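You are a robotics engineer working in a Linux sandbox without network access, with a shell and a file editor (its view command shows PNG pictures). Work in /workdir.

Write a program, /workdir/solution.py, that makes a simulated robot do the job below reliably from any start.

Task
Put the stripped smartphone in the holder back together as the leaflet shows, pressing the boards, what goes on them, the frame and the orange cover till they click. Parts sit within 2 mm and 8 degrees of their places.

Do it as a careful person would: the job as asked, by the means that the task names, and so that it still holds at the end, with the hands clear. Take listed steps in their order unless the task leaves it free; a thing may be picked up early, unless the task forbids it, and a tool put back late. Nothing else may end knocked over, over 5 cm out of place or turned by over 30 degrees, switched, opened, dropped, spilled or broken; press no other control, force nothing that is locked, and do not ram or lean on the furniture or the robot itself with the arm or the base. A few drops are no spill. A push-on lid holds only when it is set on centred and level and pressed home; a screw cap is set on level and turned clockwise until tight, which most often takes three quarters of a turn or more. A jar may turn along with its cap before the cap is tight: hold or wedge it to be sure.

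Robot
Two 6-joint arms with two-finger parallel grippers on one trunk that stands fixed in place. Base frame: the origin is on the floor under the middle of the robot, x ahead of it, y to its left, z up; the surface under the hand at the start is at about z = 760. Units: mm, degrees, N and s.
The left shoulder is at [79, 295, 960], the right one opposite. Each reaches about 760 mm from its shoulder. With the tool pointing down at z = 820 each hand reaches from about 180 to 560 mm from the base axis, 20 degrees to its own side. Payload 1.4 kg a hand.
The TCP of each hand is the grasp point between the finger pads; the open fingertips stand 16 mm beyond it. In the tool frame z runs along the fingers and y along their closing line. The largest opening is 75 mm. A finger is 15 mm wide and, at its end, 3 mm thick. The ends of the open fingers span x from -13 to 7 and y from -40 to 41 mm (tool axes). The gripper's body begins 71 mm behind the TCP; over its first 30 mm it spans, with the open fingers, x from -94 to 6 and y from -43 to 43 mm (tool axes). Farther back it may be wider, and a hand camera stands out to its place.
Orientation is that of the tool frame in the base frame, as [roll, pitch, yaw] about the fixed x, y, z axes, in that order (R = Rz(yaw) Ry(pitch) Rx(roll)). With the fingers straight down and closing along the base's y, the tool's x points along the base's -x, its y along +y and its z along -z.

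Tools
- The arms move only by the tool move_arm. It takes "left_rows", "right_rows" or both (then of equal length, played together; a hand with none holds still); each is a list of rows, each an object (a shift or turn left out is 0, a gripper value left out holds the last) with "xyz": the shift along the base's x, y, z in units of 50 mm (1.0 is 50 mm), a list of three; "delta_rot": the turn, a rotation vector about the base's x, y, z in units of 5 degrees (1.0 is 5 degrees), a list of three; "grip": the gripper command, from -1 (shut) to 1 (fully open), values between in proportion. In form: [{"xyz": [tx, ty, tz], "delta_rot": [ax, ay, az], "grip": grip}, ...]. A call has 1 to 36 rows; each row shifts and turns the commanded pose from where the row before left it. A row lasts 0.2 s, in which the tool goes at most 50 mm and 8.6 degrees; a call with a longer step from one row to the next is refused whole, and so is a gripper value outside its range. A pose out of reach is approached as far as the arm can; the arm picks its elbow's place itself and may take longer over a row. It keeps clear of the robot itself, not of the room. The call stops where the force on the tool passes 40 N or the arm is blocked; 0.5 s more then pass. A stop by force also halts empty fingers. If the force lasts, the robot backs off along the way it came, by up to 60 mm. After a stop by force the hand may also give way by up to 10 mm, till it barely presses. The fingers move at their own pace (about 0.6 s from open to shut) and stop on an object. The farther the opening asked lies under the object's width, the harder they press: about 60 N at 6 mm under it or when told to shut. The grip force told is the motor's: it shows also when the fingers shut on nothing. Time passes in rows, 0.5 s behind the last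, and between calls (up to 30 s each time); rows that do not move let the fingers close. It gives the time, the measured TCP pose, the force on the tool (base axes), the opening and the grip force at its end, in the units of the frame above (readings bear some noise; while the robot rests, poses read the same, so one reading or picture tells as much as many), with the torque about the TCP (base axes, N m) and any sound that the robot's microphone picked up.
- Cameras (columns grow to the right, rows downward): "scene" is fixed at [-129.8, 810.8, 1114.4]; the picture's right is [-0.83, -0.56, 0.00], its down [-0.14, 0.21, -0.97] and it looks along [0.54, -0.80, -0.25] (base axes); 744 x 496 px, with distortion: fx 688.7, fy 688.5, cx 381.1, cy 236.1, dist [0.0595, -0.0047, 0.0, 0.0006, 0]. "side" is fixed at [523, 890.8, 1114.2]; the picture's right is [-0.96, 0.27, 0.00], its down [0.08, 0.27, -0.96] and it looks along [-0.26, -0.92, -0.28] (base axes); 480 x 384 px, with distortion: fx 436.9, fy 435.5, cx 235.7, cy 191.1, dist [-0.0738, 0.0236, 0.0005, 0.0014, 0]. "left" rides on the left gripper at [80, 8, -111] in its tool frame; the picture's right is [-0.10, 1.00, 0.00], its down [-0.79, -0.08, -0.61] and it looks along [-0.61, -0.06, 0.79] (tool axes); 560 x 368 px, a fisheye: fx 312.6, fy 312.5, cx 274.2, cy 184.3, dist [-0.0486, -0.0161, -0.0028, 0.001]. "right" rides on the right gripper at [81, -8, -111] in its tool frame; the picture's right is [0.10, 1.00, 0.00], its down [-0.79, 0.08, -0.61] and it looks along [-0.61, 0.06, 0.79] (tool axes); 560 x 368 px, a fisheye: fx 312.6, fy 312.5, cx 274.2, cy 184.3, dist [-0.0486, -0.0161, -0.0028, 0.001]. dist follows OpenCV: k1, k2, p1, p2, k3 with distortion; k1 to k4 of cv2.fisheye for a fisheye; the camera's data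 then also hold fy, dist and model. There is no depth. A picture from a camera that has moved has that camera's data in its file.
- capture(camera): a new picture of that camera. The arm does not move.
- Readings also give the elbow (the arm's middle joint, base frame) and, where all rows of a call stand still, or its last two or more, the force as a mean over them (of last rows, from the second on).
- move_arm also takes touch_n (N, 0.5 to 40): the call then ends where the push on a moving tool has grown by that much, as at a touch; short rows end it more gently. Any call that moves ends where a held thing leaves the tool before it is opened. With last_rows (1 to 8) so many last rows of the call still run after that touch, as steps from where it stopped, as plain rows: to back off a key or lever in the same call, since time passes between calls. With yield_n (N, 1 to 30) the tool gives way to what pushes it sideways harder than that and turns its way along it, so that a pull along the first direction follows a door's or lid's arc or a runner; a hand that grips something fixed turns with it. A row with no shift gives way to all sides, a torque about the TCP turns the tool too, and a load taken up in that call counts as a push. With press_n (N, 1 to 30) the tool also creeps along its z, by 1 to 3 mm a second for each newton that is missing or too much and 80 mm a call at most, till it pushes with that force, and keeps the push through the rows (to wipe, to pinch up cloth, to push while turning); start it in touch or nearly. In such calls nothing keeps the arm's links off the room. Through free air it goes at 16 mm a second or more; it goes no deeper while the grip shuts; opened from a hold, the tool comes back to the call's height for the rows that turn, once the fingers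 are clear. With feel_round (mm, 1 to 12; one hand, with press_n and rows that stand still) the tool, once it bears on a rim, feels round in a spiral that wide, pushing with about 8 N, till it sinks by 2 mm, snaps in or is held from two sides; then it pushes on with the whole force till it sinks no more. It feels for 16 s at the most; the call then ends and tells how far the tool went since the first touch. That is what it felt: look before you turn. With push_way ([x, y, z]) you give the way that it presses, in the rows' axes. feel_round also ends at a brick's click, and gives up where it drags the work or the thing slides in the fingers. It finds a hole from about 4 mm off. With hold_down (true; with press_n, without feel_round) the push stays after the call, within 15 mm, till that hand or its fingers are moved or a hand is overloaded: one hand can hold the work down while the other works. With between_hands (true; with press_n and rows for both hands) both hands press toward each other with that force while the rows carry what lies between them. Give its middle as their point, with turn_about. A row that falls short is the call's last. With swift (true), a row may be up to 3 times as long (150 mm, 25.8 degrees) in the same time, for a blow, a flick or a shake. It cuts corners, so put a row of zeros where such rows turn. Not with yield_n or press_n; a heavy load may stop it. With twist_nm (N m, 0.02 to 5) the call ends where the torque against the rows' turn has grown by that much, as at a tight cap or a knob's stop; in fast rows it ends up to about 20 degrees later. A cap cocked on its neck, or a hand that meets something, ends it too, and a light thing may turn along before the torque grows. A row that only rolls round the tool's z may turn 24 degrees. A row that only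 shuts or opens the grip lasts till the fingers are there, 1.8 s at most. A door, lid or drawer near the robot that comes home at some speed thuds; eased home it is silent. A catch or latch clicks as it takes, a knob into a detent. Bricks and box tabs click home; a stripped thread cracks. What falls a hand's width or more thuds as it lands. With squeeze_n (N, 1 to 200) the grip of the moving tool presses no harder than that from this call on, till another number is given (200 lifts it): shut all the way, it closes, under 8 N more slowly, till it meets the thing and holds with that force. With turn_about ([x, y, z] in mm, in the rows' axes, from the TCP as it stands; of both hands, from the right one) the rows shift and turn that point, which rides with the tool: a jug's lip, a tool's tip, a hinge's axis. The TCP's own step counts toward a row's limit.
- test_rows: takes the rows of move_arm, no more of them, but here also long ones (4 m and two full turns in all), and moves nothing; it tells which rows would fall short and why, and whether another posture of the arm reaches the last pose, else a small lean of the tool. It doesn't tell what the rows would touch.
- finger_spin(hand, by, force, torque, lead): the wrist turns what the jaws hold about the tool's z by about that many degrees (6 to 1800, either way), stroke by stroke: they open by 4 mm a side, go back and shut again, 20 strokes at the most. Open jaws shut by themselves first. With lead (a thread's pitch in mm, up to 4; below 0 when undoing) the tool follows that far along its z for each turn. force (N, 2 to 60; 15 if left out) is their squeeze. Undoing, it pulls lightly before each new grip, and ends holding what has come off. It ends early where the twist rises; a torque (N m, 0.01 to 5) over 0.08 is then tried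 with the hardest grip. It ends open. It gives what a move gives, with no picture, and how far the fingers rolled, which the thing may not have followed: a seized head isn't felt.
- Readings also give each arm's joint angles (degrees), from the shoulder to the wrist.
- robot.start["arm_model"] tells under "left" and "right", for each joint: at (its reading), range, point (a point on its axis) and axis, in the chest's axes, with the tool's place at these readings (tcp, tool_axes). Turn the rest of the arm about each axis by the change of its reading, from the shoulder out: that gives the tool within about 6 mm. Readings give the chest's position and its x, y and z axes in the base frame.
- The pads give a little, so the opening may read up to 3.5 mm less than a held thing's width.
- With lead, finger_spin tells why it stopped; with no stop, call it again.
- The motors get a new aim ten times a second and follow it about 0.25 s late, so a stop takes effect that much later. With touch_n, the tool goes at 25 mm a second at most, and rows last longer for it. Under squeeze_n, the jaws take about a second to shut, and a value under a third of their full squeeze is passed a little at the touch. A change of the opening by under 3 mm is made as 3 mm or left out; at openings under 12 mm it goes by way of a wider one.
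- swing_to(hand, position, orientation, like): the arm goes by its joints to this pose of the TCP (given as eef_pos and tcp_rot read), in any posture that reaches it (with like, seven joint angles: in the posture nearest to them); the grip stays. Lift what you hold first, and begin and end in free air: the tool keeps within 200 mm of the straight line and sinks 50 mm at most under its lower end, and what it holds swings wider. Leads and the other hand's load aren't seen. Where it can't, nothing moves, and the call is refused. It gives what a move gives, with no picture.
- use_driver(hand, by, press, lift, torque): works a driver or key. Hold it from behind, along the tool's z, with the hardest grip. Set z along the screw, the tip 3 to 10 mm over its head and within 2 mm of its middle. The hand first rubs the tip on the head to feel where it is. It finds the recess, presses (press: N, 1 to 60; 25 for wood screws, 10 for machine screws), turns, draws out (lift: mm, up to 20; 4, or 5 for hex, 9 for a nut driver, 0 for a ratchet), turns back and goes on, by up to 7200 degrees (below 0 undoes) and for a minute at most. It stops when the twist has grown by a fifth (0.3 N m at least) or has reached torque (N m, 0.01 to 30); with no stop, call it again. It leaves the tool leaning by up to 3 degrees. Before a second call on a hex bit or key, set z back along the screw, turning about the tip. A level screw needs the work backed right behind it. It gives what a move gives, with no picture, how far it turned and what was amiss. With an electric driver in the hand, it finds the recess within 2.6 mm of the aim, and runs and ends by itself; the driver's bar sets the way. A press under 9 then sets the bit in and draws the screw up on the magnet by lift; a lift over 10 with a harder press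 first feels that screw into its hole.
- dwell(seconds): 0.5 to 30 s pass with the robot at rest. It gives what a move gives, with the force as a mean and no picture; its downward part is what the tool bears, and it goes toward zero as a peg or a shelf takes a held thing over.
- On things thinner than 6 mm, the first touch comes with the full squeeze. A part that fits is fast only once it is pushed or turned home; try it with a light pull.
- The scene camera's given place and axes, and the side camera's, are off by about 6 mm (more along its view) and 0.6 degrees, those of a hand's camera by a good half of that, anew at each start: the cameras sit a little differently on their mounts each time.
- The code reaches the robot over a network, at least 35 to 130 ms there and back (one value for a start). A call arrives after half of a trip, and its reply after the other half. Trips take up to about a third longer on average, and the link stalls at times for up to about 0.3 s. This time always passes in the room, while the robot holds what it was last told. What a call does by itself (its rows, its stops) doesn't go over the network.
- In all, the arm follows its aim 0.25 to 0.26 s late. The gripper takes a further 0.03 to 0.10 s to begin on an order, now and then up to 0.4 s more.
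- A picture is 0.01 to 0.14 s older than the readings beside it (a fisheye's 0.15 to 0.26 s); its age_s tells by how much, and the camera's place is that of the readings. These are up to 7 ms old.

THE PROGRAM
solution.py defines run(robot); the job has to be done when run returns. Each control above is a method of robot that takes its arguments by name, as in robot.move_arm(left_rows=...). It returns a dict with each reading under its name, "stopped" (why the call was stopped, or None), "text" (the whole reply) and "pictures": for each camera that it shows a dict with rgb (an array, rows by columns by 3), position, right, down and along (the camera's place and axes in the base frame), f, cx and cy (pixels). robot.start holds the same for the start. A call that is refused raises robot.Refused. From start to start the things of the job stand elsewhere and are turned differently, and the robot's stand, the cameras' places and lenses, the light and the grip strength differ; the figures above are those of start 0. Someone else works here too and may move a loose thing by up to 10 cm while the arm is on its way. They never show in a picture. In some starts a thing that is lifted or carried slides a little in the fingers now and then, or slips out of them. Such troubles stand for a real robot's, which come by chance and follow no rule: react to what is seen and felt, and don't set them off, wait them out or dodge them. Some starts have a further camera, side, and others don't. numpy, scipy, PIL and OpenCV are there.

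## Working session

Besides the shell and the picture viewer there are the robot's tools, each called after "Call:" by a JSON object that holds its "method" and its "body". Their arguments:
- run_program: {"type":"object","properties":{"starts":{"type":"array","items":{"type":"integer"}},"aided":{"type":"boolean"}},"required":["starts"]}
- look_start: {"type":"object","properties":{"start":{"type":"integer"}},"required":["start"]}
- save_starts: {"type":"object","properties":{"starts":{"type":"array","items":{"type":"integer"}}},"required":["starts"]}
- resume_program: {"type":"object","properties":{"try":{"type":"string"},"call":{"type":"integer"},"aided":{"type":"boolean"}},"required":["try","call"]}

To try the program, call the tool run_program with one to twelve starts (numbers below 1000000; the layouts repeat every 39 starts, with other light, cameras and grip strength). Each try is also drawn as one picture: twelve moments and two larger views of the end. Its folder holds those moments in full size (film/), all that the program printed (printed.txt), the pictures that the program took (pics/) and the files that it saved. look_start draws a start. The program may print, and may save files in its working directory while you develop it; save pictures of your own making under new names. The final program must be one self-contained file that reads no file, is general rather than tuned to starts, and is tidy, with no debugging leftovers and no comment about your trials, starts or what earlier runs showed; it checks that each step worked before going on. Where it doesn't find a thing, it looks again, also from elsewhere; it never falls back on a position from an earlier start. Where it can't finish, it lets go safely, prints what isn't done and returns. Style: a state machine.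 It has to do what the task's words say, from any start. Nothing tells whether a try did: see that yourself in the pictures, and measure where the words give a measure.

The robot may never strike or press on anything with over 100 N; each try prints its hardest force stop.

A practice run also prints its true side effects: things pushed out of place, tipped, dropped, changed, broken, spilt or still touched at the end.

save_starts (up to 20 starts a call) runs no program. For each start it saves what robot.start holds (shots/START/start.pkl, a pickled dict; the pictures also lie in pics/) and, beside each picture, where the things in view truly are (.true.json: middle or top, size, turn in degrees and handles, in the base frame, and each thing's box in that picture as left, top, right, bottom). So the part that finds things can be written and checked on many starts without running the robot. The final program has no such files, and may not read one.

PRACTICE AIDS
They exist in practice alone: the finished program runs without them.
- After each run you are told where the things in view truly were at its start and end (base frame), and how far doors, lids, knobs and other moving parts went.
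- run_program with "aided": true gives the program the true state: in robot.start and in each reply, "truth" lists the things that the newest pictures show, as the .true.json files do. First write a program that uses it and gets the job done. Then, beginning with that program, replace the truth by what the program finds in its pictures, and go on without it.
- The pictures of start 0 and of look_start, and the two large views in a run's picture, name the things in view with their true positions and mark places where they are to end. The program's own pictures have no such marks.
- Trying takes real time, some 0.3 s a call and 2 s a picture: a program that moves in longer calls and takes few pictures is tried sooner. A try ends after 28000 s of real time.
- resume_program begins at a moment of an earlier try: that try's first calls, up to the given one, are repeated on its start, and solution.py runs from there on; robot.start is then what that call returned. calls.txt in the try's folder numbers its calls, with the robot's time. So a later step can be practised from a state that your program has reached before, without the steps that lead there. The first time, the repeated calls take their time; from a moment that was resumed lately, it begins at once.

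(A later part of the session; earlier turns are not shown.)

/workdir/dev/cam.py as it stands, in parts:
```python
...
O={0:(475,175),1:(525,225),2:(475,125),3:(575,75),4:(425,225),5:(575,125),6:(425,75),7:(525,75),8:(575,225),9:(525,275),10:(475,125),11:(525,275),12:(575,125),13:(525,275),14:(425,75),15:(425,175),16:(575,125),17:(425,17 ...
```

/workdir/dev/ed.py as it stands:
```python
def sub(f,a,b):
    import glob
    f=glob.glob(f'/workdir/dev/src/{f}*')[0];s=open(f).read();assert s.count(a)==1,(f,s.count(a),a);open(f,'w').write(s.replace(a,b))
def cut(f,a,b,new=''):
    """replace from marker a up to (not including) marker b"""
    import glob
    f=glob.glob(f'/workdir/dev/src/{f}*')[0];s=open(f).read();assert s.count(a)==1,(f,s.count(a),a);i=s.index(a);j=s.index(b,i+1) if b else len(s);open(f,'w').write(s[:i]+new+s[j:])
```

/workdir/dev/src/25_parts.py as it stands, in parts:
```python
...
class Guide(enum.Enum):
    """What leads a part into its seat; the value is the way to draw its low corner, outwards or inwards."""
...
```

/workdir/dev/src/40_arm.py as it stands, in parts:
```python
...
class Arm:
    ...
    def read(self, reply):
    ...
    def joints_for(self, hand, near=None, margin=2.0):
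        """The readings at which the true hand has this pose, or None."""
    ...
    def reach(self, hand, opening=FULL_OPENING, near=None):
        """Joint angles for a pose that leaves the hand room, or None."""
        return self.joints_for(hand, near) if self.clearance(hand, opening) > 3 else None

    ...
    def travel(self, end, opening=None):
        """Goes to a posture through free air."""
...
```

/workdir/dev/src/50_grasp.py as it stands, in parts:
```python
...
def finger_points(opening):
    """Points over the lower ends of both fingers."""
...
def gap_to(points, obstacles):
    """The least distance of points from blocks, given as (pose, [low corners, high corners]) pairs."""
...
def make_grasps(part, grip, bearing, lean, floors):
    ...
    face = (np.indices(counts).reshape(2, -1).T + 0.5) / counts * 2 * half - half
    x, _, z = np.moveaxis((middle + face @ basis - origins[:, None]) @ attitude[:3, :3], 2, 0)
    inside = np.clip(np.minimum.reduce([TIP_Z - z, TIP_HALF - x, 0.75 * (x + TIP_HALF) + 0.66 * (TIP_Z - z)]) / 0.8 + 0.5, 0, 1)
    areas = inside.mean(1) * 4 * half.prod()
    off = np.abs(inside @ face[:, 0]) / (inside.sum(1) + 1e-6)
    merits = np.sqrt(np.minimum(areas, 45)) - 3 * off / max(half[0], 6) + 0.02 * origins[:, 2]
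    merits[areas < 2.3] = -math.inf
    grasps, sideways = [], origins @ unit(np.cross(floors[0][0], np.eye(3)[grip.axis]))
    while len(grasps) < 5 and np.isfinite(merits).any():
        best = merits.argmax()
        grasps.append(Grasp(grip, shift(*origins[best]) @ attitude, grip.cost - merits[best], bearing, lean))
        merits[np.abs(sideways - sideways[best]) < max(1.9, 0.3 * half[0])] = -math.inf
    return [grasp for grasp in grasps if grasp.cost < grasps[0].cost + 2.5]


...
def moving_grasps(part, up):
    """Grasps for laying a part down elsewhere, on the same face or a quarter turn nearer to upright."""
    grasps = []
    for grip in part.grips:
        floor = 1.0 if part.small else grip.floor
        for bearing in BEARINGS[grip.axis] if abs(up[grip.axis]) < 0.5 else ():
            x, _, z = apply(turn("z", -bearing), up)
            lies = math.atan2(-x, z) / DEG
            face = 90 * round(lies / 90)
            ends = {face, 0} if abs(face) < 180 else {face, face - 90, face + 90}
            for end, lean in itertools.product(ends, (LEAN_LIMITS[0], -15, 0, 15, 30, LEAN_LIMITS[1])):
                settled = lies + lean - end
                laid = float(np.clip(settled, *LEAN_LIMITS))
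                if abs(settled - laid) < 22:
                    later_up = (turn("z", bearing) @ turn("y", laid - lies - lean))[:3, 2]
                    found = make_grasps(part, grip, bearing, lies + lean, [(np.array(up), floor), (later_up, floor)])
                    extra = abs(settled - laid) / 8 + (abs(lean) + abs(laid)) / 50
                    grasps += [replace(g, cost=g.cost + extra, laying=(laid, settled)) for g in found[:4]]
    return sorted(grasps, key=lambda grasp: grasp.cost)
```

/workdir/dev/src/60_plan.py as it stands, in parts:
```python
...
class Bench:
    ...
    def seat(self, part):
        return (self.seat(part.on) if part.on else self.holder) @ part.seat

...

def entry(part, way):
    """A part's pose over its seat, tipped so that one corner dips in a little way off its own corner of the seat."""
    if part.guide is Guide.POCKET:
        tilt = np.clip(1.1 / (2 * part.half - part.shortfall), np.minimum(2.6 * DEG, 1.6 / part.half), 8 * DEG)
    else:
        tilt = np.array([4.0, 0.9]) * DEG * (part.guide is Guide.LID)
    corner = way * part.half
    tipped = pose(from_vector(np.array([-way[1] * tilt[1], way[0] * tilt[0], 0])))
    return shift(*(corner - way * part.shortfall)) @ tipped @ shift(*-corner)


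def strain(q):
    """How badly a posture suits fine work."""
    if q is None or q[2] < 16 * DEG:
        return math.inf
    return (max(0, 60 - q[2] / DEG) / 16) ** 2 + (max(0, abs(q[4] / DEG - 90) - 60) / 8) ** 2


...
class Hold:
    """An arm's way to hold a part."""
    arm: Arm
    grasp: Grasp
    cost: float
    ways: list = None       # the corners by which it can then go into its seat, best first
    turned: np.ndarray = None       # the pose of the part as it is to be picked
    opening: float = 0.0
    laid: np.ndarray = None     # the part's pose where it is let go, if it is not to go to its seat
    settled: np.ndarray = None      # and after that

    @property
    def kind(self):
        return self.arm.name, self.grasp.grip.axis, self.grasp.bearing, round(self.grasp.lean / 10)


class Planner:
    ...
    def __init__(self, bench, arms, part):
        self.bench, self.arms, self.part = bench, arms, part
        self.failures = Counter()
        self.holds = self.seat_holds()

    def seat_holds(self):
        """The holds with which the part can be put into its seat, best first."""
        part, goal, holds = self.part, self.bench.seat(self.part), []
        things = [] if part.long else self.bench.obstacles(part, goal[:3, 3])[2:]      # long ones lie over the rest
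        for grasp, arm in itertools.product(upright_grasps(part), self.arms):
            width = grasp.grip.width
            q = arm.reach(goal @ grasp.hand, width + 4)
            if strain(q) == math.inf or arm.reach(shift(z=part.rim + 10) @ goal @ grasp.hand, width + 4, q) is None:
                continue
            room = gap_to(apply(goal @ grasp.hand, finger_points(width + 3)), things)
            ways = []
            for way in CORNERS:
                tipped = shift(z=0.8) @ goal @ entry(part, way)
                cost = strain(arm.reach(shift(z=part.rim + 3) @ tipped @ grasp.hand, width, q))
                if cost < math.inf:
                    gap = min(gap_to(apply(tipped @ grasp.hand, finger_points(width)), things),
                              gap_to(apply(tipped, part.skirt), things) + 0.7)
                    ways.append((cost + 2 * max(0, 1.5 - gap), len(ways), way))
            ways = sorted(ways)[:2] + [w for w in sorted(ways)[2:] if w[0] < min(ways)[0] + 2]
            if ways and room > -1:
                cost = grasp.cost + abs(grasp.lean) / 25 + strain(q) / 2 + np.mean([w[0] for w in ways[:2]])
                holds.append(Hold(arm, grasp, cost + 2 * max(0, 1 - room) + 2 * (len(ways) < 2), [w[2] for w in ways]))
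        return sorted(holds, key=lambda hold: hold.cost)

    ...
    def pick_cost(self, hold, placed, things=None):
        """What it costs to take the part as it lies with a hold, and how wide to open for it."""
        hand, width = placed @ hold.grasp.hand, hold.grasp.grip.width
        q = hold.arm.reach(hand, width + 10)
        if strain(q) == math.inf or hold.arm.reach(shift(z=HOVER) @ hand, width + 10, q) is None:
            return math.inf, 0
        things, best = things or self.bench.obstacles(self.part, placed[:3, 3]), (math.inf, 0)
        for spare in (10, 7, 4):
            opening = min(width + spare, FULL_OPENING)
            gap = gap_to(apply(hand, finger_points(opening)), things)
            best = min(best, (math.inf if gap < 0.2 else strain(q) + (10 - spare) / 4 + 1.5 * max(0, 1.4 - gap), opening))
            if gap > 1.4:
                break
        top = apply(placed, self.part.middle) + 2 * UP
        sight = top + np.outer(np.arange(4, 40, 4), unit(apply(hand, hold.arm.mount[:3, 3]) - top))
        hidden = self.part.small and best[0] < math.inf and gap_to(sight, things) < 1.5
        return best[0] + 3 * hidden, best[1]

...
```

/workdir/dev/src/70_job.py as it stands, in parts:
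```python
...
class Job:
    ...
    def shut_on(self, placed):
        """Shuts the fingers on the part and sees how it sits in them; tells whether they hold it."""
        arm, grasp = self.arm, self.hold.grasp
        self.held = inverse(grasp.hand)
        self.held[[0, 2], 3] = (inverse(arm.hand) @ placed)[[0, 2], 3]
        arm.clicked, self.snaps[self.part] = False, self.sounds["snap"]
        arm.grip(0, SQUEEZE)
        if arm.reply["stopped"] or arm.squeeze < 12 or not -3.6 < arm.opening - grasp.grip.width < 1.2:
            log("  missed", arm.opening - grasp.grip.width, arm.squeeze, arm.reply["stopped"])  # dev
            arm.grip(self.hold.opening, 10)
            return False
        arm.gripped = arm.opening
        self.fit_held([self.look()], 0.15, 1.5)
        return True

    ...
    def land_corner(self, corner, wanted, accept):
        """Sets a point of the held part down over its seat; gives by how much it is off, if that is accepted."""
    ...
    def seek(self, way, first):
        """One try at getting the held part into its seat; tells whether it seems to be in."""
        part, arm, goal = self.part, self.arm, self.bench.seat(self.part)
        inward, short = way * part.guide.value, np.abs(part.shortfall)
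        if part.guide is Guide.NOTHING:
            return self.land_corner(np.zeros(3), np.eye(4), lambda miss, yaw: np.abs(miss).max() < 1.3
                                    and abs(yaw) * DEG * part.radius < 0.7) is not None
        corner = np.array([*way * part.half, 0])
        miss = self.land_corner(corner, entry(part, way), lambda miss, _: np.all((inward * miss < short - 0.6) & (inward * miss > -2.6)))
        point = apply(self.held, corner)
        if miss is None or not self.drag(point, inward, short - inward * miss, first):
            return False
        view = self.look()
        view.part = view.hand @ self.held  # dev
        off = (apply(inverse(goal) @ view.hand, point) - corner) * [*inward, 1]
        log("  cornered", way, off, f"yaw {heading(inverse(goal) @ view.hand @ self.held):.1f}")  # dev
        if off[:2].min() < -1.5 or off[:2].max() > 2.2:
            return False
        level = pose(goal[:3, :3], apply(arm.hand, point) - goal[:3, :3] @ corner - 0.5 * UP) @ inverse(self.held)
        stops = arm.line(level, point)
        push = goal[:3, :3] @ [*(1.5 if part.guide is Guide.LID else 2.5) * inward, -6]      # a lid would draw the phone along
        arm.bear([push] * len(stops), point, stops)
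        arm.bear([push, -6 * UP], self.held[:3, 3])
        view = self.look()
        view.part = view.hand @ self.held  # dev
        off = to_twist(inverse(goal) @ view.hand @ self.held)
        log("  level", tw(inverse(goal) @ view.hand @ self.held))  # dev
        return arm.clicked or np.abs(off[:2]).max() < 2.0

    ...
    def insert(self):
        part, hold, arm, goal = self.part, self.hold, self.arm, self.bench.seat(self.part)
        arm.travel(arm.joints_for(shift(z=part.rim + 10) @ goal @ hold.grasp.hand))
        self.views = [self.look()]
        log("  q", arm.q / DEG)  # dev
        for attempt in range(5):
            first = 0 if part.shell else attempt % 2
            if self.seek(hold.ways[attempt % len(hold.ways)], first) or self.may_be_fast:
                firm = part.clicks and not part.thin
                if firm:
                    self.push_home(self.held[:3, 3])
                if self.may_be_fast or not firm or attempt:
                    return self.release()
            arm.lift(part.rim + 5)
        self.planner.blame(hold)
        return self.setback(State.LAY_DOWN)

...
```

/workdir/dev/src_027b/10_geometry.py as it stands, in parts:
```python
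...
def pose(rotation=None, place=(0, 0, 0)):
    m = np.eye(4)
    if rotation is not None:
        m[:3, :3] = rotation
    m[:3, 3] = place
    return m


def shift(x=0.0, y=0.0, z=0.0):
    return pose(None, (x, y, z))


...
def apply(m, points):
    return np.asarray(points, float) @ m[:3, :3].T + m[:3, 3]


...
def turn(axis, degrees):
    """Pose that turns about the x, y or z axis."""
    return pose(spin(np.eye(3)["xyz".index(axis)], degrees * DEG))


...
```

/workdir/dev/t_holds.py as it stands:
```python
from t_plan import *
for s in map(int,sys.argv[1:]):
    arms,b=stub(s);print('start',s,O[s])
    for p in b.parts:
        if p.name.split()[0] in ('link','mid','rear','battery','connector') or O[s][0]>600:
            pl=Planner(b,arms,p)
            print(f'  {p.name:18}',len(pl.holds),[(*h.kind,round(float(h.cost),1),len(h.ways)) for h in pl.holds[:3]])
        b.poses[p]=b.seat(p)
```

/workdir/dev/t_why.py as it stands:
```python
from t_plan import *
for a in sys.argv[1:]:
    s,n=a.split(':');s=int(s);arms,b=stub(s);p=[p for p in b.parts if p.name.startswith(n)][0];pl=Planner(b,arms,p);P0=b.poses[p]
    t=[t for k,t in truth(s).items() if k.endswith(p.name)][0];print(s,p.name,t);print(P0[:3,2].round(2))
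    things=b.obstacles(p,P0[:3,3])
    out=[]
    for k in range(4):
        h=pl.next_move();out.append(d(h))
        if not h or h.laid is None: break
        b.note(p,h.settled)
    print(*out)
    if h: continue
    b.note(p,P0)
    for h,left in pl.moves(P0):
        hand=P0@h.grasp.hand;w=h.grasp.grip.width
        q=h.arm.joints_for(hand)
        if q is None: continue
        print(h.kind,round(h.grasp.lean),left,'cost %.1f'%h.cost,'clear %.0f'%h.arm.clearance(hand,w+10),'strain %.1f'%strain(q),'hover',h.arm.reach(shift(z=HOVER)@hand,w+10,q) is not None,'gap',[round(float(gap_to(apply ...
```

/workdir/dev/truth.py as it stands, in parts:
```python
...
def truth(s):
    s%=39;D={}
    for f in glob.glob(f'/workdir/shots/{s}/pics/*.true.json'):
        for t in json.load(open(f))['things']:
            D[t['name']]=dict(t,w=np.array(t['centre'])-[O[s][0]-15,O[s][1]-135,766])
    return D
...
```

View /workdir/runs/028_start30/pics/000_side.png

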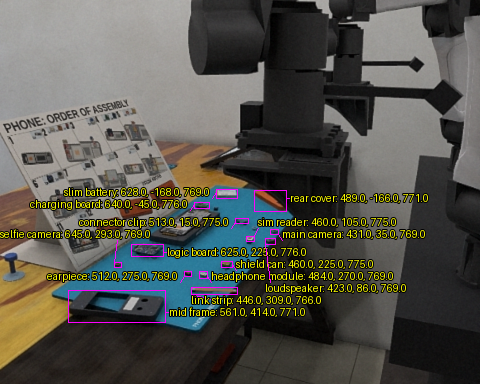

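```bash
cd /workdir/dev; python - <<'E'
from truth import *
for s in (30,31,33,36):
    print(s,O[s],[(n[:10],*t['w'][:2].astype(int).tolist(),int(t['yaw'])) for n,t in truth(s).items() if -150<t['w'][0]<0 and abs(t['w'][1])<150])
    print('   far',[(n[:10],*t['w'][:2].astype(int).tolist(),int(t['yaw'])) for n,t in truth(s).items() if t['w'][0]>-20])
E
(timeout 500 python t_plan.py 30 31 > /tmp/p1.txt &) ; timeout 500 python t_plan.py 33 36; sleep 10; cat /tmp/p1.txt
```

```text
30 (625, 225) [('vibration ', -135, -55, 45), ('wide camer', -7, -137, -170), ('connector ', -97, -75, -90)]
   far [('selfie cam', 35, 203, -176), ('slim batte', 18, -258, -154), ('logic boar', 15, 135, -90), ('charging b', 30, -135, -90), ('wide camer', -7, -137, -170)]
31 (625, 175) [('vibration ', -147, 113, -10), ('connector ', -97, -75, -90)]
   far [('logic boar', 15, 135, -90), ('charging b', 30, -135, -90), ('mid frame', 23, 298, -72), ('rear cover', 82, -230, 3)]
33 (625, 225) [('connector ', -97, -75, -90)]
   far [('selfie cam', 56, -187, 175), ('logic boar', 15, 135, -90), ('charging b', 30, -135, -90), ('main camer', 31, 237, -8), ('rear cover', 51, -290, -22)]
36 (625, 125) [('connector ', -97, -75, -90)]
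   far [('selfie cam', 50, 231, -177), ('headphone ', 48, -170, -107), ('logic boar', 15, 135, -90), ('charging b', 30, -135, -90), ('main camer', 72, 294, -141)]
start 33 (625, 225)
  headphone module   10 ('left', 0, -90, 0, -7.7, np.float64(17.9), '->', -170.0, -80.0, 150, 0) ('left', 1, 0, 3, -1.6, np.float64(22.9)) 2.5
  selfie camera      14 ('right', 0, 90, 4, -0.5, np.float64(19.1), '->', -170.0, -80.0, -90, 0) ('left', 1, 0, 3, -1.1, np.float64(19.1)) 2.3
  vibration motor    5 ('right', 0, 90, 0, -4.0, np.float64(19.85), '->', -170.0, -80.0, 60, 0) ('left', 1, 0, 4, 0.6, np.float64(19.85)) 4.9
  charging board     4 ('right', 1, 0, 4, -0.1, 17, '->', -150.0, -100.0, 0, 0) ('left', 1, 0, 4, -0.8, 17) 1.2
  battery            5 ('right', 0, 90, 0, -7.8, np.float64(58.0), '->', -130.0, -220.0, -30, 0) ('left', 1, 0, 4, -1.5, np.float64(62.0)) 2.5
  link strip         0 ('right', 0, 90, 0, 17.0, 11, '->', -150.0, -100.0, 60, 0) ('right', 0, 90, 0, 11.9, 17, '->', -150.0, -100.0, 60, 0) ('right', 0, 90, 0, 11.9, 17, '->', -150.0, -100.0, 60, 0) ('right', 0, 90, 0, 11.9, 17, '->', -150.0, -100.0, 60, 0) ('right', 0, 90, 0, 11.9, 17, '->', -150.0, -100.0, 60, 0) 6.1
  mid frame          0 ('left', 0, 90, 0, 8.8, np.float64(65.6), '->', -110.0, 220.0, -90, 0) ('left', 0, 90, 0, 8.8, np.float64(65.6), '->', -110.0, 220.0, -90, 0) ('left', 0, 90, 0, 8.8, np.float64(65.6), '->', -110.0, 220.0, -90, 0) ('left', 0, 90, 0, 8.8, np.float64(65.6), '->', -110.0, 220.0, -90, 0) ('left', 0, 90, 0, 8.8, np.float64(65.6), '->', -110.0, 220.0, -90, 0) 7.3
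  rear cover         0 ('right', 0, -90, 4, 11.1, np.float64(69.05), '->', -150.0, -100.0, 180, 0) ('left', 0, 90, 3, 10.2, np.float64(69.05), '->', -150.0, -100.0, 180, 0) ('left', 0, 90, 3, 10.2, np.float64(69.05), '->', -150.0, -100.0, 180, 0) ('left', 0, 90, 3, 10.2, np.float64(69.05), '->', -150.0, -100.0, 180, 0) ('left', 0, 90, 3, 10.2, np.float64(69.05), '->', -150.0, -100.0, 180, 0) 6.2
  time 37
start 36 (625, 125)
  headphone module   5 ('right', 1, 0, 4, -3.3, np.float64(22.9), '->', -170.0, 60.0, 0, 0) ('left', 1, 0, 4, -0.7, np.float64(22.9)) 1.0
  earpiece           5 ('right', 0, -90, 0, -5.1, np.float64(23.95), '->', -170.0, 60.0, -120, 0) ('left', 1, 0, 4, -0.6, np.float64(16.95)) 2.3
  sim reader         3 ('left', 1, 0, 4, 3.2, np.float64(25.1)) 0.3
  main camera        7 ('left', 0, 90, 4, -1.6, np.float64(21.9), '->', -170.0, 40.0, -90, 0) ('left', 1, 0, 4, -2.1, np.float64(21.9)) 1.7
  battery            3 ('right', 0, 90, 0, -7.0, np.float64(58.0), '->', -130.0, -240.0, -90, 0) ('right', 1, 0, 4, -0.7, np.float64(62.0)) 1.7
  link strip         0 ('right', 0, 90, 0, 11.9, 17, '->', -150.0, -40.0, 30, 0) ('right', 0, 90, 0, 11.9, 17, '->', -150.0, -40.0, 30, 0) ('right', 0, 90, 0, 11.9, 17, '->', -150.0, -40.0, 30, 0) ('right', 0, 90, 0, 11.9, 17, '->', -150.0, -40.0, 30, 0) ('right', 0, 90, 0, 11.9, 17, '->', -150.0, -40.0, 30, 0) 7.6
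  mid frame          0 ('left', 0, -90, 0, 8.9, np.float64(65.6), '->', -110.0, 240.0, 120, 0) ('left', 0, -90, 0, 8.8, np.float64(65.6), '->', -110.0, 240.0, 120, 0) ('left', 0, -90, 0, 8.8, np.float64(65.6), '->', -110.0, 240.0, 120, 0) ('left', 0, -90, 0, 8.8, np.float64(65.6), '->', -110.0, 240.0, 120, 0) ('left', 0, -90, 0, 8.8, np.float64(65.6), '->', -110.0, 240.0, 120, 0) 5.7
  rear cover         0 ('right', 0, -90, 0, 8.9, np.float64(69.05), '->', -90.0, -220.0, 180, 0) ('right', 0, 90, 0, 8.8, np.float64(69.05), '->', -90.0, -220.0, 0, 0) ('right', 0, 90, 0, 8.8, np.float64(69.05), '->', -90.0, -220.0, 0, 0) ('right', 0, 90, 0, 8.8, np.float64(69.05), '->', -90.0, -220.0, 0, 0) ('right', 0, 90, 0, 8.8, np.float64(69.05), '->', -90.0, -220.0, 0, 0) 5.2
  time 28
start 30 (625, 225)
  charging board     4 ('right', 1, 0, 4, -0.1, 17, '->', -150.0, -100.0, 0, 0) ('left', 1, 0, 4, -0.8, 17) 1.3
  wide camera        10 ('right', 0, 90, 4, -4.4, np.float64(20.0), '->', -170.0, -100.0, -90, 0) ('left', 1, 0, 3, -1.9, np.float64(20.0)) 2.2
  battery            5 ('right', 0, 90, 3, -3.4, np.float64(58.0), '->', -150.0, -100.0, -90, 0) ('left', 1, 0, 4, -1.5, np.float64(62.0)) 2.1
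  link strip         0 ('left', 0, 90, -1, 12.8, 17, '->', -150.0, -100.0, 120, 0) ('left', 0, 90, 0, 12.0, 17, '->', -150.0, -40.0, -30, 0) ('left', 0, 90, 0, 11.9, 17, '->', -150.0, -40.0, -30, 0) ('left', 0, 90, 0, 11.9, 17, '->', -150.0, -40.0, -30, 0) ('left', 0, 90, 0, 11.9, 17, '->', -150.0, -40.0, -30, 0) 7.6
  mid frame          0 ('left', 0, -90, 2, 9.5, np.float64(65.6), '->', -150.0, -40.0, 0, 0) ('left', 0, -90, 0, 9.0, np.float64(65.6), '->', -110.0, 220.0, 90, 0) ('left', 0, -90, 0, 8.8, np.float64(65.6), '->', -110.0, 220.0, 90, 0) ('left', 0, -90, 0, 8.8, np.float64(65.6), '->', -110.0, 220.0, 90, 0) ('left', 0, -90, 0, 8.8, np.float64(65.6), '->', -110.0, 220.0, 90, 0) 7.2
  rear cover         0 ('right', 0, 90, 0, 8.8, np.float64(69.05), '->', -90.0, -240.0, 30, 0) ('right', 0, 90, 0, 8.8, np.float64(69.05), '->', -90.0, -240.0, 30, 0) ('right', 0, 90, 0, 8.8, np.float64(69.05), '->', -90.0, -240.0, 30, 0) ('right', 0, 90, 0, 8.8, np.float64(69.05), '->', -90.0, -240.0, 30, 0) ('right', 0, 90, 0, 8.8, np.float64(69.05), '->', -90.0, -240.0, 30, 0) 7.6
  time 33
start 31 (625, 175)
  selfie camera      9 ('right', 1, 0, 2, -4.9, np.float64(19.1), '->', -170.0, -40.0, 0, 0) ('left', 1, 0, 3, -1.1, np.float64(19.1)) 2.3
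  vibration motor    2 ('right', 1, 0, 4, 3.5, np.float64(19.85)) 0.3
  link strip         0 ('left', 0, 90, 0, 11.9, 17, '->', -150.0, -40.0, 120, 0) ('left', 0, 90, 0, 11.9, 17, '->', -150.0, -40.0, 120, 0) ('left', 0, 90, 0, 11.9, 17, '->', -150.0, -40.0, 120, 0) ('left', 0, 90, 0, 11.9, 17, '->', -150.0, -40.0, 120, 0) ('left', 0, 90, 0, 11.9, 17, '->', -150.0, -40.0, 120, 0) 6.3
  mid frame          0 None 2.9
  rear cover         0 ('right', 0, -90, 4, 12.3, np.float64(69.05), '->', -150.0, -40.0, 180, 0) ('left', 0, 90, 3, 10.2, np.float64(69.05), '->', -150.0, -40.0, 180, 0) ('left', 0, 90, 3, 10.2, np.float64(69.05), '->', -150.0, -40.0, 180, 0) ('left', 0, 90, 3, 10.2, np.float64(69.05), '->', -150.0, -40.0, 180, 0) ('left', 0, 90, 3, 10.2, np.float64(69.05), '->', -150.0, -40.0, 180, 0) 8.4
  time 25
```

```bash
cd /workdir/dev; python - <<'E'
from ed import *
sub('50','for g in found[:4]]','for g in found]')
sub('50','while len(grasps) < 5 and','while len(grasps) < 5 + 2 * (len(floors) > 1) and')
sub('60','''def entry(part, way):
    """A part's pose over its seat, tipped so that one corner dips in a little way off its own corner of the seat."""''','''def entry(part, way, raised=0):
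    """A part's pose over its seat, tipped so that one corner dips in a little way off its own corner of the seat.

    Its far side may be raised by some degrees, which lets the hand lean out to a seat that is far off.
    """''')
sub('60','''    corner = way * part.half
''','''    tilt[0] = raised * DEG or tilt[0]
    corner = way * part.half
''')
sub('60','''    ways: list = None       # the corners by which it can then go into its seat, best first
''','''    ways: list = None       # the corners by which it can then go into its seat, best first
    raised: float = 0.0     # the far side of the part as it goes in
''')
sub('60','''        self.holds = self.seat_holds()
''','''        self.holds = self.seat_holds(0) or sorted(self.seat_holds(7) + self.seat_holds(10), key=lambda hold: hold.cost)
''')
sub('60','def seat_holds(self):','def seat_holds(self, raised):')
sub('60','''            q = arm.reach(goal @ grasp.hand, width + 4)
            if strain(q) == math.inf or arm.reach(shift(z=part.rim + 10) @ goal @ grasp.hand, width + 4, q) is None:
                continue
            room = gap_to(apply(goal @ grasp.hand, finger_points(width + 3)), things)
            ways = []
            for way in CORNERS:
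                tipped = shift(z=0.8) @ goal @ entry(part, way)
''','''            hand = goal @ (entry(part, CORNERS[-1], raised) if raised else np.eye(4)) @ grasp.hand
            q = arm.reach(hand, width + 4)
            if strain(q) == math.inf or arm.reach(shift(z=part.rim + 10) @ hand, width + 4, q) is None:
                continue
            room = gap_to(apply(hand, finger_points(width + 3)), things)
            ways = []
            for way in CORNERS[2:] if raised else CORNERS:
                tipped = shift(z=0.8) @ goal @ entry(part, way, raised)
''')
sub('60','''                holds.append(Hold(arm, grasp, cost + 2 * max(0, 1 - room) + 2 * (len(ways) < 2), [w[2] for w in ways]))''',
'''                cost += 2 * max(0, 1 - room) + 2 * (len(ways) < 2) + raised / 3
                holds.append(Hold(arm, grasp, cost, [w[2] for w in ways], raised))''')
sub('70','''        if part.guide is Guide.NOTHING:
            return self.land_corner(np.zeros(3), np.eye(4), lambda miss, yaw: np.abs(miss).max() < 1.3
                                    and abs(yaw) * DEG * part.radius < 0.7) is not None
        corner = np.array([*way * part.half, 0])
        miss = self.land_corner(corner, entry(part, way), lambda miss, _: np.all((inward * miss < short - 0.6) & (inward * miss > -2.6)))
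''','''        wanted = entry(part, way, self.hold.raised)
        if part.guide is Guide.NOTHING:
            return self.land_corner(np.zeros(3), wanted, lambda miss, yaw: np.abs(miss).max() < 1.3
                                    and abs(yaw) * DEG * part.radius < 0.7) is not None
        corner = np.array([*way * part.half, 0])
        miss = self.land_corner(corner, wanted, lambda miss, _: np.all((inward * miss < short - 0.6) & (inward * miss > -2.6)))
''')
sub('70','''            return False
        level = pose(''','''            return False
        if self.hold.raised:        # the far side will drop in as it is let go
            return True
        level = pose(''')
sub('70','''        arm.travel(arm.joints_for(shift(z=part.rim + 10) @ goal @ hold.grasp.hand))
''','''        arm.travel(arm.joints_for(shift(z=part.rim + 10) @ goal @ turn("y", -hold.raised) @ hold.grasp.hand))
''')
sub('70','firm = part.clicks and not part.thin','firm = part.clicks and not part.thin and not hold.raised')
E
python - <<'E'
import re
s=open('/workdir/dev/t_holds.py').read()
s=s.replace("len(h.ways)) for","len(h.ways),h.raised,round(h.arm.reach(b.seat(p)@entry(p,h.ways[0],h.raised)@h.grasp.hand,20)[2]/DEG)) for").replace(" or O[s][0]>600","")
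open('/workdir/dev/t_holds.py','w').write(s)
E
python t_holds.py 30 31 36;  python t_why.py 15:vib | cut -c1-260 | head -3; python t_why.py -f 15:vib | cut -c1-260 | head -3
```

```text
start 30 (625, 225)
  battery            5 [('left', 1, 0, 4, -1.5, 4, 0, 67), ('left', 1, 0, 3, -0.2, 2, 0, 49), ('left', 1, 0, 4, 2.3, 4, 0, 61)]
  link strip         17 [('left', 0, 90, -3, 3.2, 2, 10, 42), ('left', 0, 90, -3, 4.1, 2, 10, 42), ('left', 0, 90, -3, 5.0, 2, 10, 43)]
  connector clip     8 [('left', 1, 0, 3, -0.2, 4, 0, 52), ('left', 1, 0, 4, -0.2, 4, 0, 70), ('left', 1, 0, 3, 0.5, 4, 0, 55)]
  mid frame          22 [('left', 0, 90, -3, -0.8, 2, 10, 44), ('left', 0, 90, -3, 0.2, 2, 10, 45), ('left', 0, -90, 4, 0.3, 2, 10, 42)]
  rear cover         25 [('left', 0, 90, -3, -1.3, 2, 10, 46), ('left', 0, 90, -3, -0.3, 2, 10, 48), ('left', 0, 90, -2, 0.0, 2, 10, 44)]
start 31 (625, 175)
  battery            3 [('left', 1, 0, 4, -0.7, 3, 0, 54), ('left', 1, 0, 4, 4.0, 3, 0, 53), ('left', 1, 0, 4, 4.8, 2, 0, 46)]
  link strip         4 [('left', 0, 90, -3, 5.7, 2, 10, 33), ('left', 0, 90, -3, 6.3, 2, 10, 34), ('left', 0, 90, -3, 6.9, 2, 10, 35)]
  connector clip     7 [('left', 1, 0, 4, -0.2, 4, 0, 59), ('left', 1, 0, 4, 0.8, 4, 0, 61), ('left', 1, 0, 4, 2.0, 4, 0, 54)]
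  mid frame          10 [('left', 0, 90, -3, 0.9, 2, 10, 42), ('left', 0, 90, -3, 1.0, 2, 10, 37), ('left', 0, 90, -3, 1.5, 2, 10, 44)]
  rear cover         14 [('left', 0, 90, -3, 0.1, 2, 10, 41), ('left', 0, 90, -3, 0.4, 2, 10, 45), ('left', 0, 90, -3, 1.0, 2, 10, 47)]
start 36 (625, 125)
  battery            3 [('right', 1, 0, 4, -0.7, 3, 0, 54), ('right', 1, 0, 4, 3.4, 2, 0, 58), ('right', 1, 0, 4, 4.8, 2, 0, 46)]
  link strip         4 [('right', 0, -90, -3, 5.8, 2, 10, 32), ('right', 0, -90, -3, 6.3, 2, 10, 34), ('right', 0, -90, -3, 7.0, 2, 10, 35)]
  connector clip     6 [('left', 1, 0, 4, 2.2, 4, 0, 40), ('left', 1, 0, 4, 2.3, 4, 0, 44), ('right', 1, 0, 4, 5.0, 4, 0, 34)]
  mid frame          10 [('right', 0, -90, -3, 2.1, 2, 10, 38), ('right', 0, -90, -3, 2.1, 2, 10, 41), ('left', 0, 90, -3, 3.2, 2, 10, 38)]
  rear cover         12 [('right', 0, -90, -3, 1.2, 2, 10, 41), ('right', 0, -90, -3, 1.4, 2, 10, 45), ('right', 0, -90, -3, 2.2, 2, 10, 34)]
15 vibration motor {'name': 'vibration motor', 'centre': [217.0, -138.0, 765.0], 'size': [10.0, 10.0, 6.0], 'yaw': 89.0, 'tilt': 90, 'foot_top_z': [759.0, 771.0], 'box': [92, 53, 102, 61], 'w': array([-193., -178.,   -1.])}
[-1.    0.02  0.  ]
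None
15 vibration motor {'name': 'vibration motor', 'centre': [217.0, -138.0, 765.0], 'size': [10.0, 10.0, 6.0], 'yaw': 89.0, 'tilt': 90, 'foot_top_z': [759.0, 771.0], 'box': [92, 53, 102, 61], 'w': array([-193., -178.,   -1.])}
[ 1.   -0.02  0.  ]
('left', 1, 180, 9, 15.8, np.float64(19.85), '->', -69.0, 22.0, 123, 1) ('left', 1, 180, 6, -4.4, np.float64(19.85), '->', -130.0, -40.0, 30, 0) ('right', 0, 90, 0, -4.8, np.float64(19.85))
```

```bash
cd /workdir/dev; python t_why.py 15:vib | grep -v "clear -" | cut -c1-160 | head -40
```

```text
15 vibration motor {'name': 'vibration motor', 'centre': [217.0, -138.0, 765.0], 'size': [10.0, 10.0, 6.0], 'yaw': 89.0, 'tilt': 90, 'foot_top_z': [759.0, 771.0
[-1.    0.02  0.  ]
None
('left', 1, 180, -9) -90 1 cost -6.0 clear 5 strain 0.0 hover True gap [-1.1, -1.1] tool z [ 0.  0. -1.]
('right', 1, 180, -9) -90 1 cost -6.0 clear 5 strain 0.0 hover True gap [-1.1, -1.1] tool z [ 0.  0. -1.]
('left', 1, 180, -9) -90 1 cost -5.9 clear 5 strain 0.0 hover True gap [-2.6, -2.6] tool z [ 0.  0. -1.]
('right', 1, 180, -9) -90 1 cost -5.9 clear 5 strain 0.0 hover True gap [-2.6, -2.6] tool z [ 0.  0. -1.]
('left', 1, 180, -9) -90 1 cost -5.9 clear 5 strain 0.0 hover True gap [-3.7, -3.6] tool z [ 0.  0. -1.]
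('right', 1, 180, -9) -90 1 cost -5.9 clear 5 strain 0.0 hover True gap [-3.7, -3.6] tool z [ 0.  0. -1.]
('left', 1, 180, -9) -90 1 cost -5.9 clear 5 strain 0.0 hover True gap [-4.1, -4.1] tool z [ 0.  0. -1.]
('right', 1, 180, -9) -90 1 cost -5.9 clear 5 strain 0.0 hover True gap [-4.1, -4.1] tool z [ 0.  0. -1.]
('left', 1, 180, -9) -90 1 cost -5.7 clear 5 strain 0.0 hover True gap [-0.1, -0.0] tool z [ 0.  0. -1.]
('right', 1, 180, -9) -90 1 cost -5.7 clear 5 strain 0.0 hover True gap [-0.1, -0.0] tool z [ 0.  0. -1.]
('left', 1, 180, -10) -105 1 cost -5.4 clear 23 strain 0.7 hover True gap [-1.3, -1.3] tool z [-0.26  0.   -0.97]
('right', 1, 180, -10) -105 1 cost -5.4 clear 23 strain 0.0 hover True gap [-1.3, -1.3] tool z [-0.26  0.   -0.97]
('left', 1, 180, -9) -90 1 cost -5.3 clear 5 strain 0.0 hover True gap [-4.1, -4.1] tool z [ 0.  0. -1.]
('right', 1, 180, -9) -90 1 cost -5.3 clear 5 strain 0.0 hover True gap [-4.1, -4.1] tool z [ 0.  0. -1.]
('left', 1, 180, -10) -105 1 cost -5.2 clear 23 strain 0.8 hover True gap [-2.4, -2.4] tool z [-0.26  0.   -0.97]
('right', 1, 180, -10) -105 1 cost -5.2 clear 23 strain 0.0 hover True gap [-2.4, -2.4] tool z [-0.26  0.   -0.97]
('left', 1, 180, -10) -105 1 cost -5.1 clear 23 strain 0.6 hover True gap [-0.8, -0.8] tool z [-0.26  0.   -0.97]
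('right', 1, 180, -10) -105 1 cost -5.1 clear 23 strain 0.0 hover True gap [-0.8, -0.8] tool z [-0.26  0.   -0.97]
('left', 1, 180, -10) -105 1 cost -4.8 clear 23 strain 0.9 hover True gap [-3.5, -3.5] tool z [-0.26  0.   -0.97]
('right', 1, 180, -10) -105 1 cost -4.8 clear 23 strain 0.0 hover True gap [-3.5, -3.5] tool z [-0.26  0.   -0.97]
('right', 1, 180, -12) -123 1 cost -4.4 clear 0 strain 0.0 hover True gap [-2.3, -2.3] tool z [-0.54  0.01 -0.84]
('left', 1, 180, -10) -105 1 cost -4.4 clear 23 strain 1.0 hover True gap [-4.2, -4.2] tool z [-0.26  0.   -0.97]
('right', 1, 180, -10) -105 1 cost -4.4 clear 23 strain 0.0 hover True gap [-4.2, -4.2] tool z [-0.26  0.   -0.97]
('right', 1, 180, -12) -123 1 cost -4.2 clear 0 strain 0.0 hover True gap [-2.3, -2.3] tool z [-0.54  0.01 -0.84]
('left', 1, 180, -10) -105 1 cost -3.8 clear 23 strain 1.1 hover True gap [-4.6, -4.6] tool z [-0.26  0.   -0.97]
('right', 1, 180, -10) -105 1 cost -3.8 clear 23 strain 0.0 hover True gap [-4.6, -4.6] tool z [-0.26  0.   -0.97]
('left', 1, 180, -9) -90 1 cost -3.7 clear 5 strain 0.0 hover True gap [-4.1, -4.1] tool z [ 0.  0. -1.]
('right', 1, 180, -9) -90 1 cost -3.7 clear 5 strain 0.0 hover True gap [-4.1, -4.1] tool z [ 0.  0. -1.]
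('right', 1, 180, -12) -123 1 cost -3.5 clear 0 strain 0.0 hover True gap [-3.1, -3.1] tool z [-0.54  0.01 -0.84]
('right', 1, 180, -12) -123 1 cost -2.5 clear 0 strain 0.0 hover True gap [-3.7, -3.7] tool z [-0.54  0.01 -0.84]
```

```bash
cd /workdir/dev; python - <<'E'
from ed import *
sub('60','best = min(best, (math.inf if gap < 0.2 else strain(q) + (10 - spare) / 4 + 1.5 * max(0, 1.4 - gap), opening))','''cost = strain(q) + (10 - spare) / 4 + 1.5 * max(0, 1.4 - gap) + 8 * (gap < 0.2)
            best = min(best, (cost if gap > -0.5 else math.inf, opening))''')
E
python t_why.py 15:vib | cut -c1-260 | head -3; cat sm.py; cat > /workdir/solution.py <<'E'
import sys; sys.path.insert(0,'/workdir/dev')
def run(robot):
    import aid; aid.go(robot, cheat=False, limit=2100)
E
rm -rf src_029; cp -r src src_029
```

```text
15 vibration motor {'name': 'vibration motor', 'centre': [217.0, -138.0, 765.0], 'size': [10.0, 10.0, 6.0], 'yaw': 89.0, 'tilt': 90, 'foot_top_z': [759.0, 771.0], 'box': [92, 53, 102, 61], 'w': array([-193., -178.,   -1.])}
[-1.    0.02  0.  ]
('left', 1, 180, -9, 24.7, np.float64(19.85), '->', -69.0, 22.0, -57, 1) ('left', 1, 0, 6, -4.4, np.float64(19.85), '->', -130.0, -40.0, -150, 0) ('right', 0, 90, 0, -4.8, np.float64(19.85))
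"""sm.py 'RUN*' [part]: one line a run: for each part the states it went through and its time"""
import sys,glob,re
ab=dict(PICK='p',INSERT='I',CHECK='c',PRESS='P',RUB='R',LAY_DOWN='L',EXAMINE='E',SURVEY='S',RECOVER='X',PLAN='',NEXT='',FINISH='F',CALIBRATE='')
for d in sorted(glob.glob('/workdir/runs/'+sys.argv[1])):
    out=[];cur=None
    for l in open(d+'/log.txt'):
        m=re.match(r'== (\w+) (.*) t ([\d.]+)',l)
        if m:
            st,p,t=m[1],m[2][:4],float(m[3])
            if st=='NEXT': continue
            if p!=cur: out.append([p,'',t]);cur=p
            out[-1][1]+=ab.get(st,st[0].lower())
        elif l.startswith('TROUBLE'): out[-1][1]+='!'
        elif l.startswith('SKIP'): out[-1][1]+='#'
        elif l.startswith('END'): out.append(['end','',float(l.split()[2])])
    print(d.split('start')[-1],' '.join(f'{a[0]}:{a[1]}({b[2]-a[2]:.0f})' if a[1] not in('pIc','pIcPc') or b[2]-a[2]>110 else a[0][:2] for a,b in zip(out,out[1:]) if a[0]!='None'))
```

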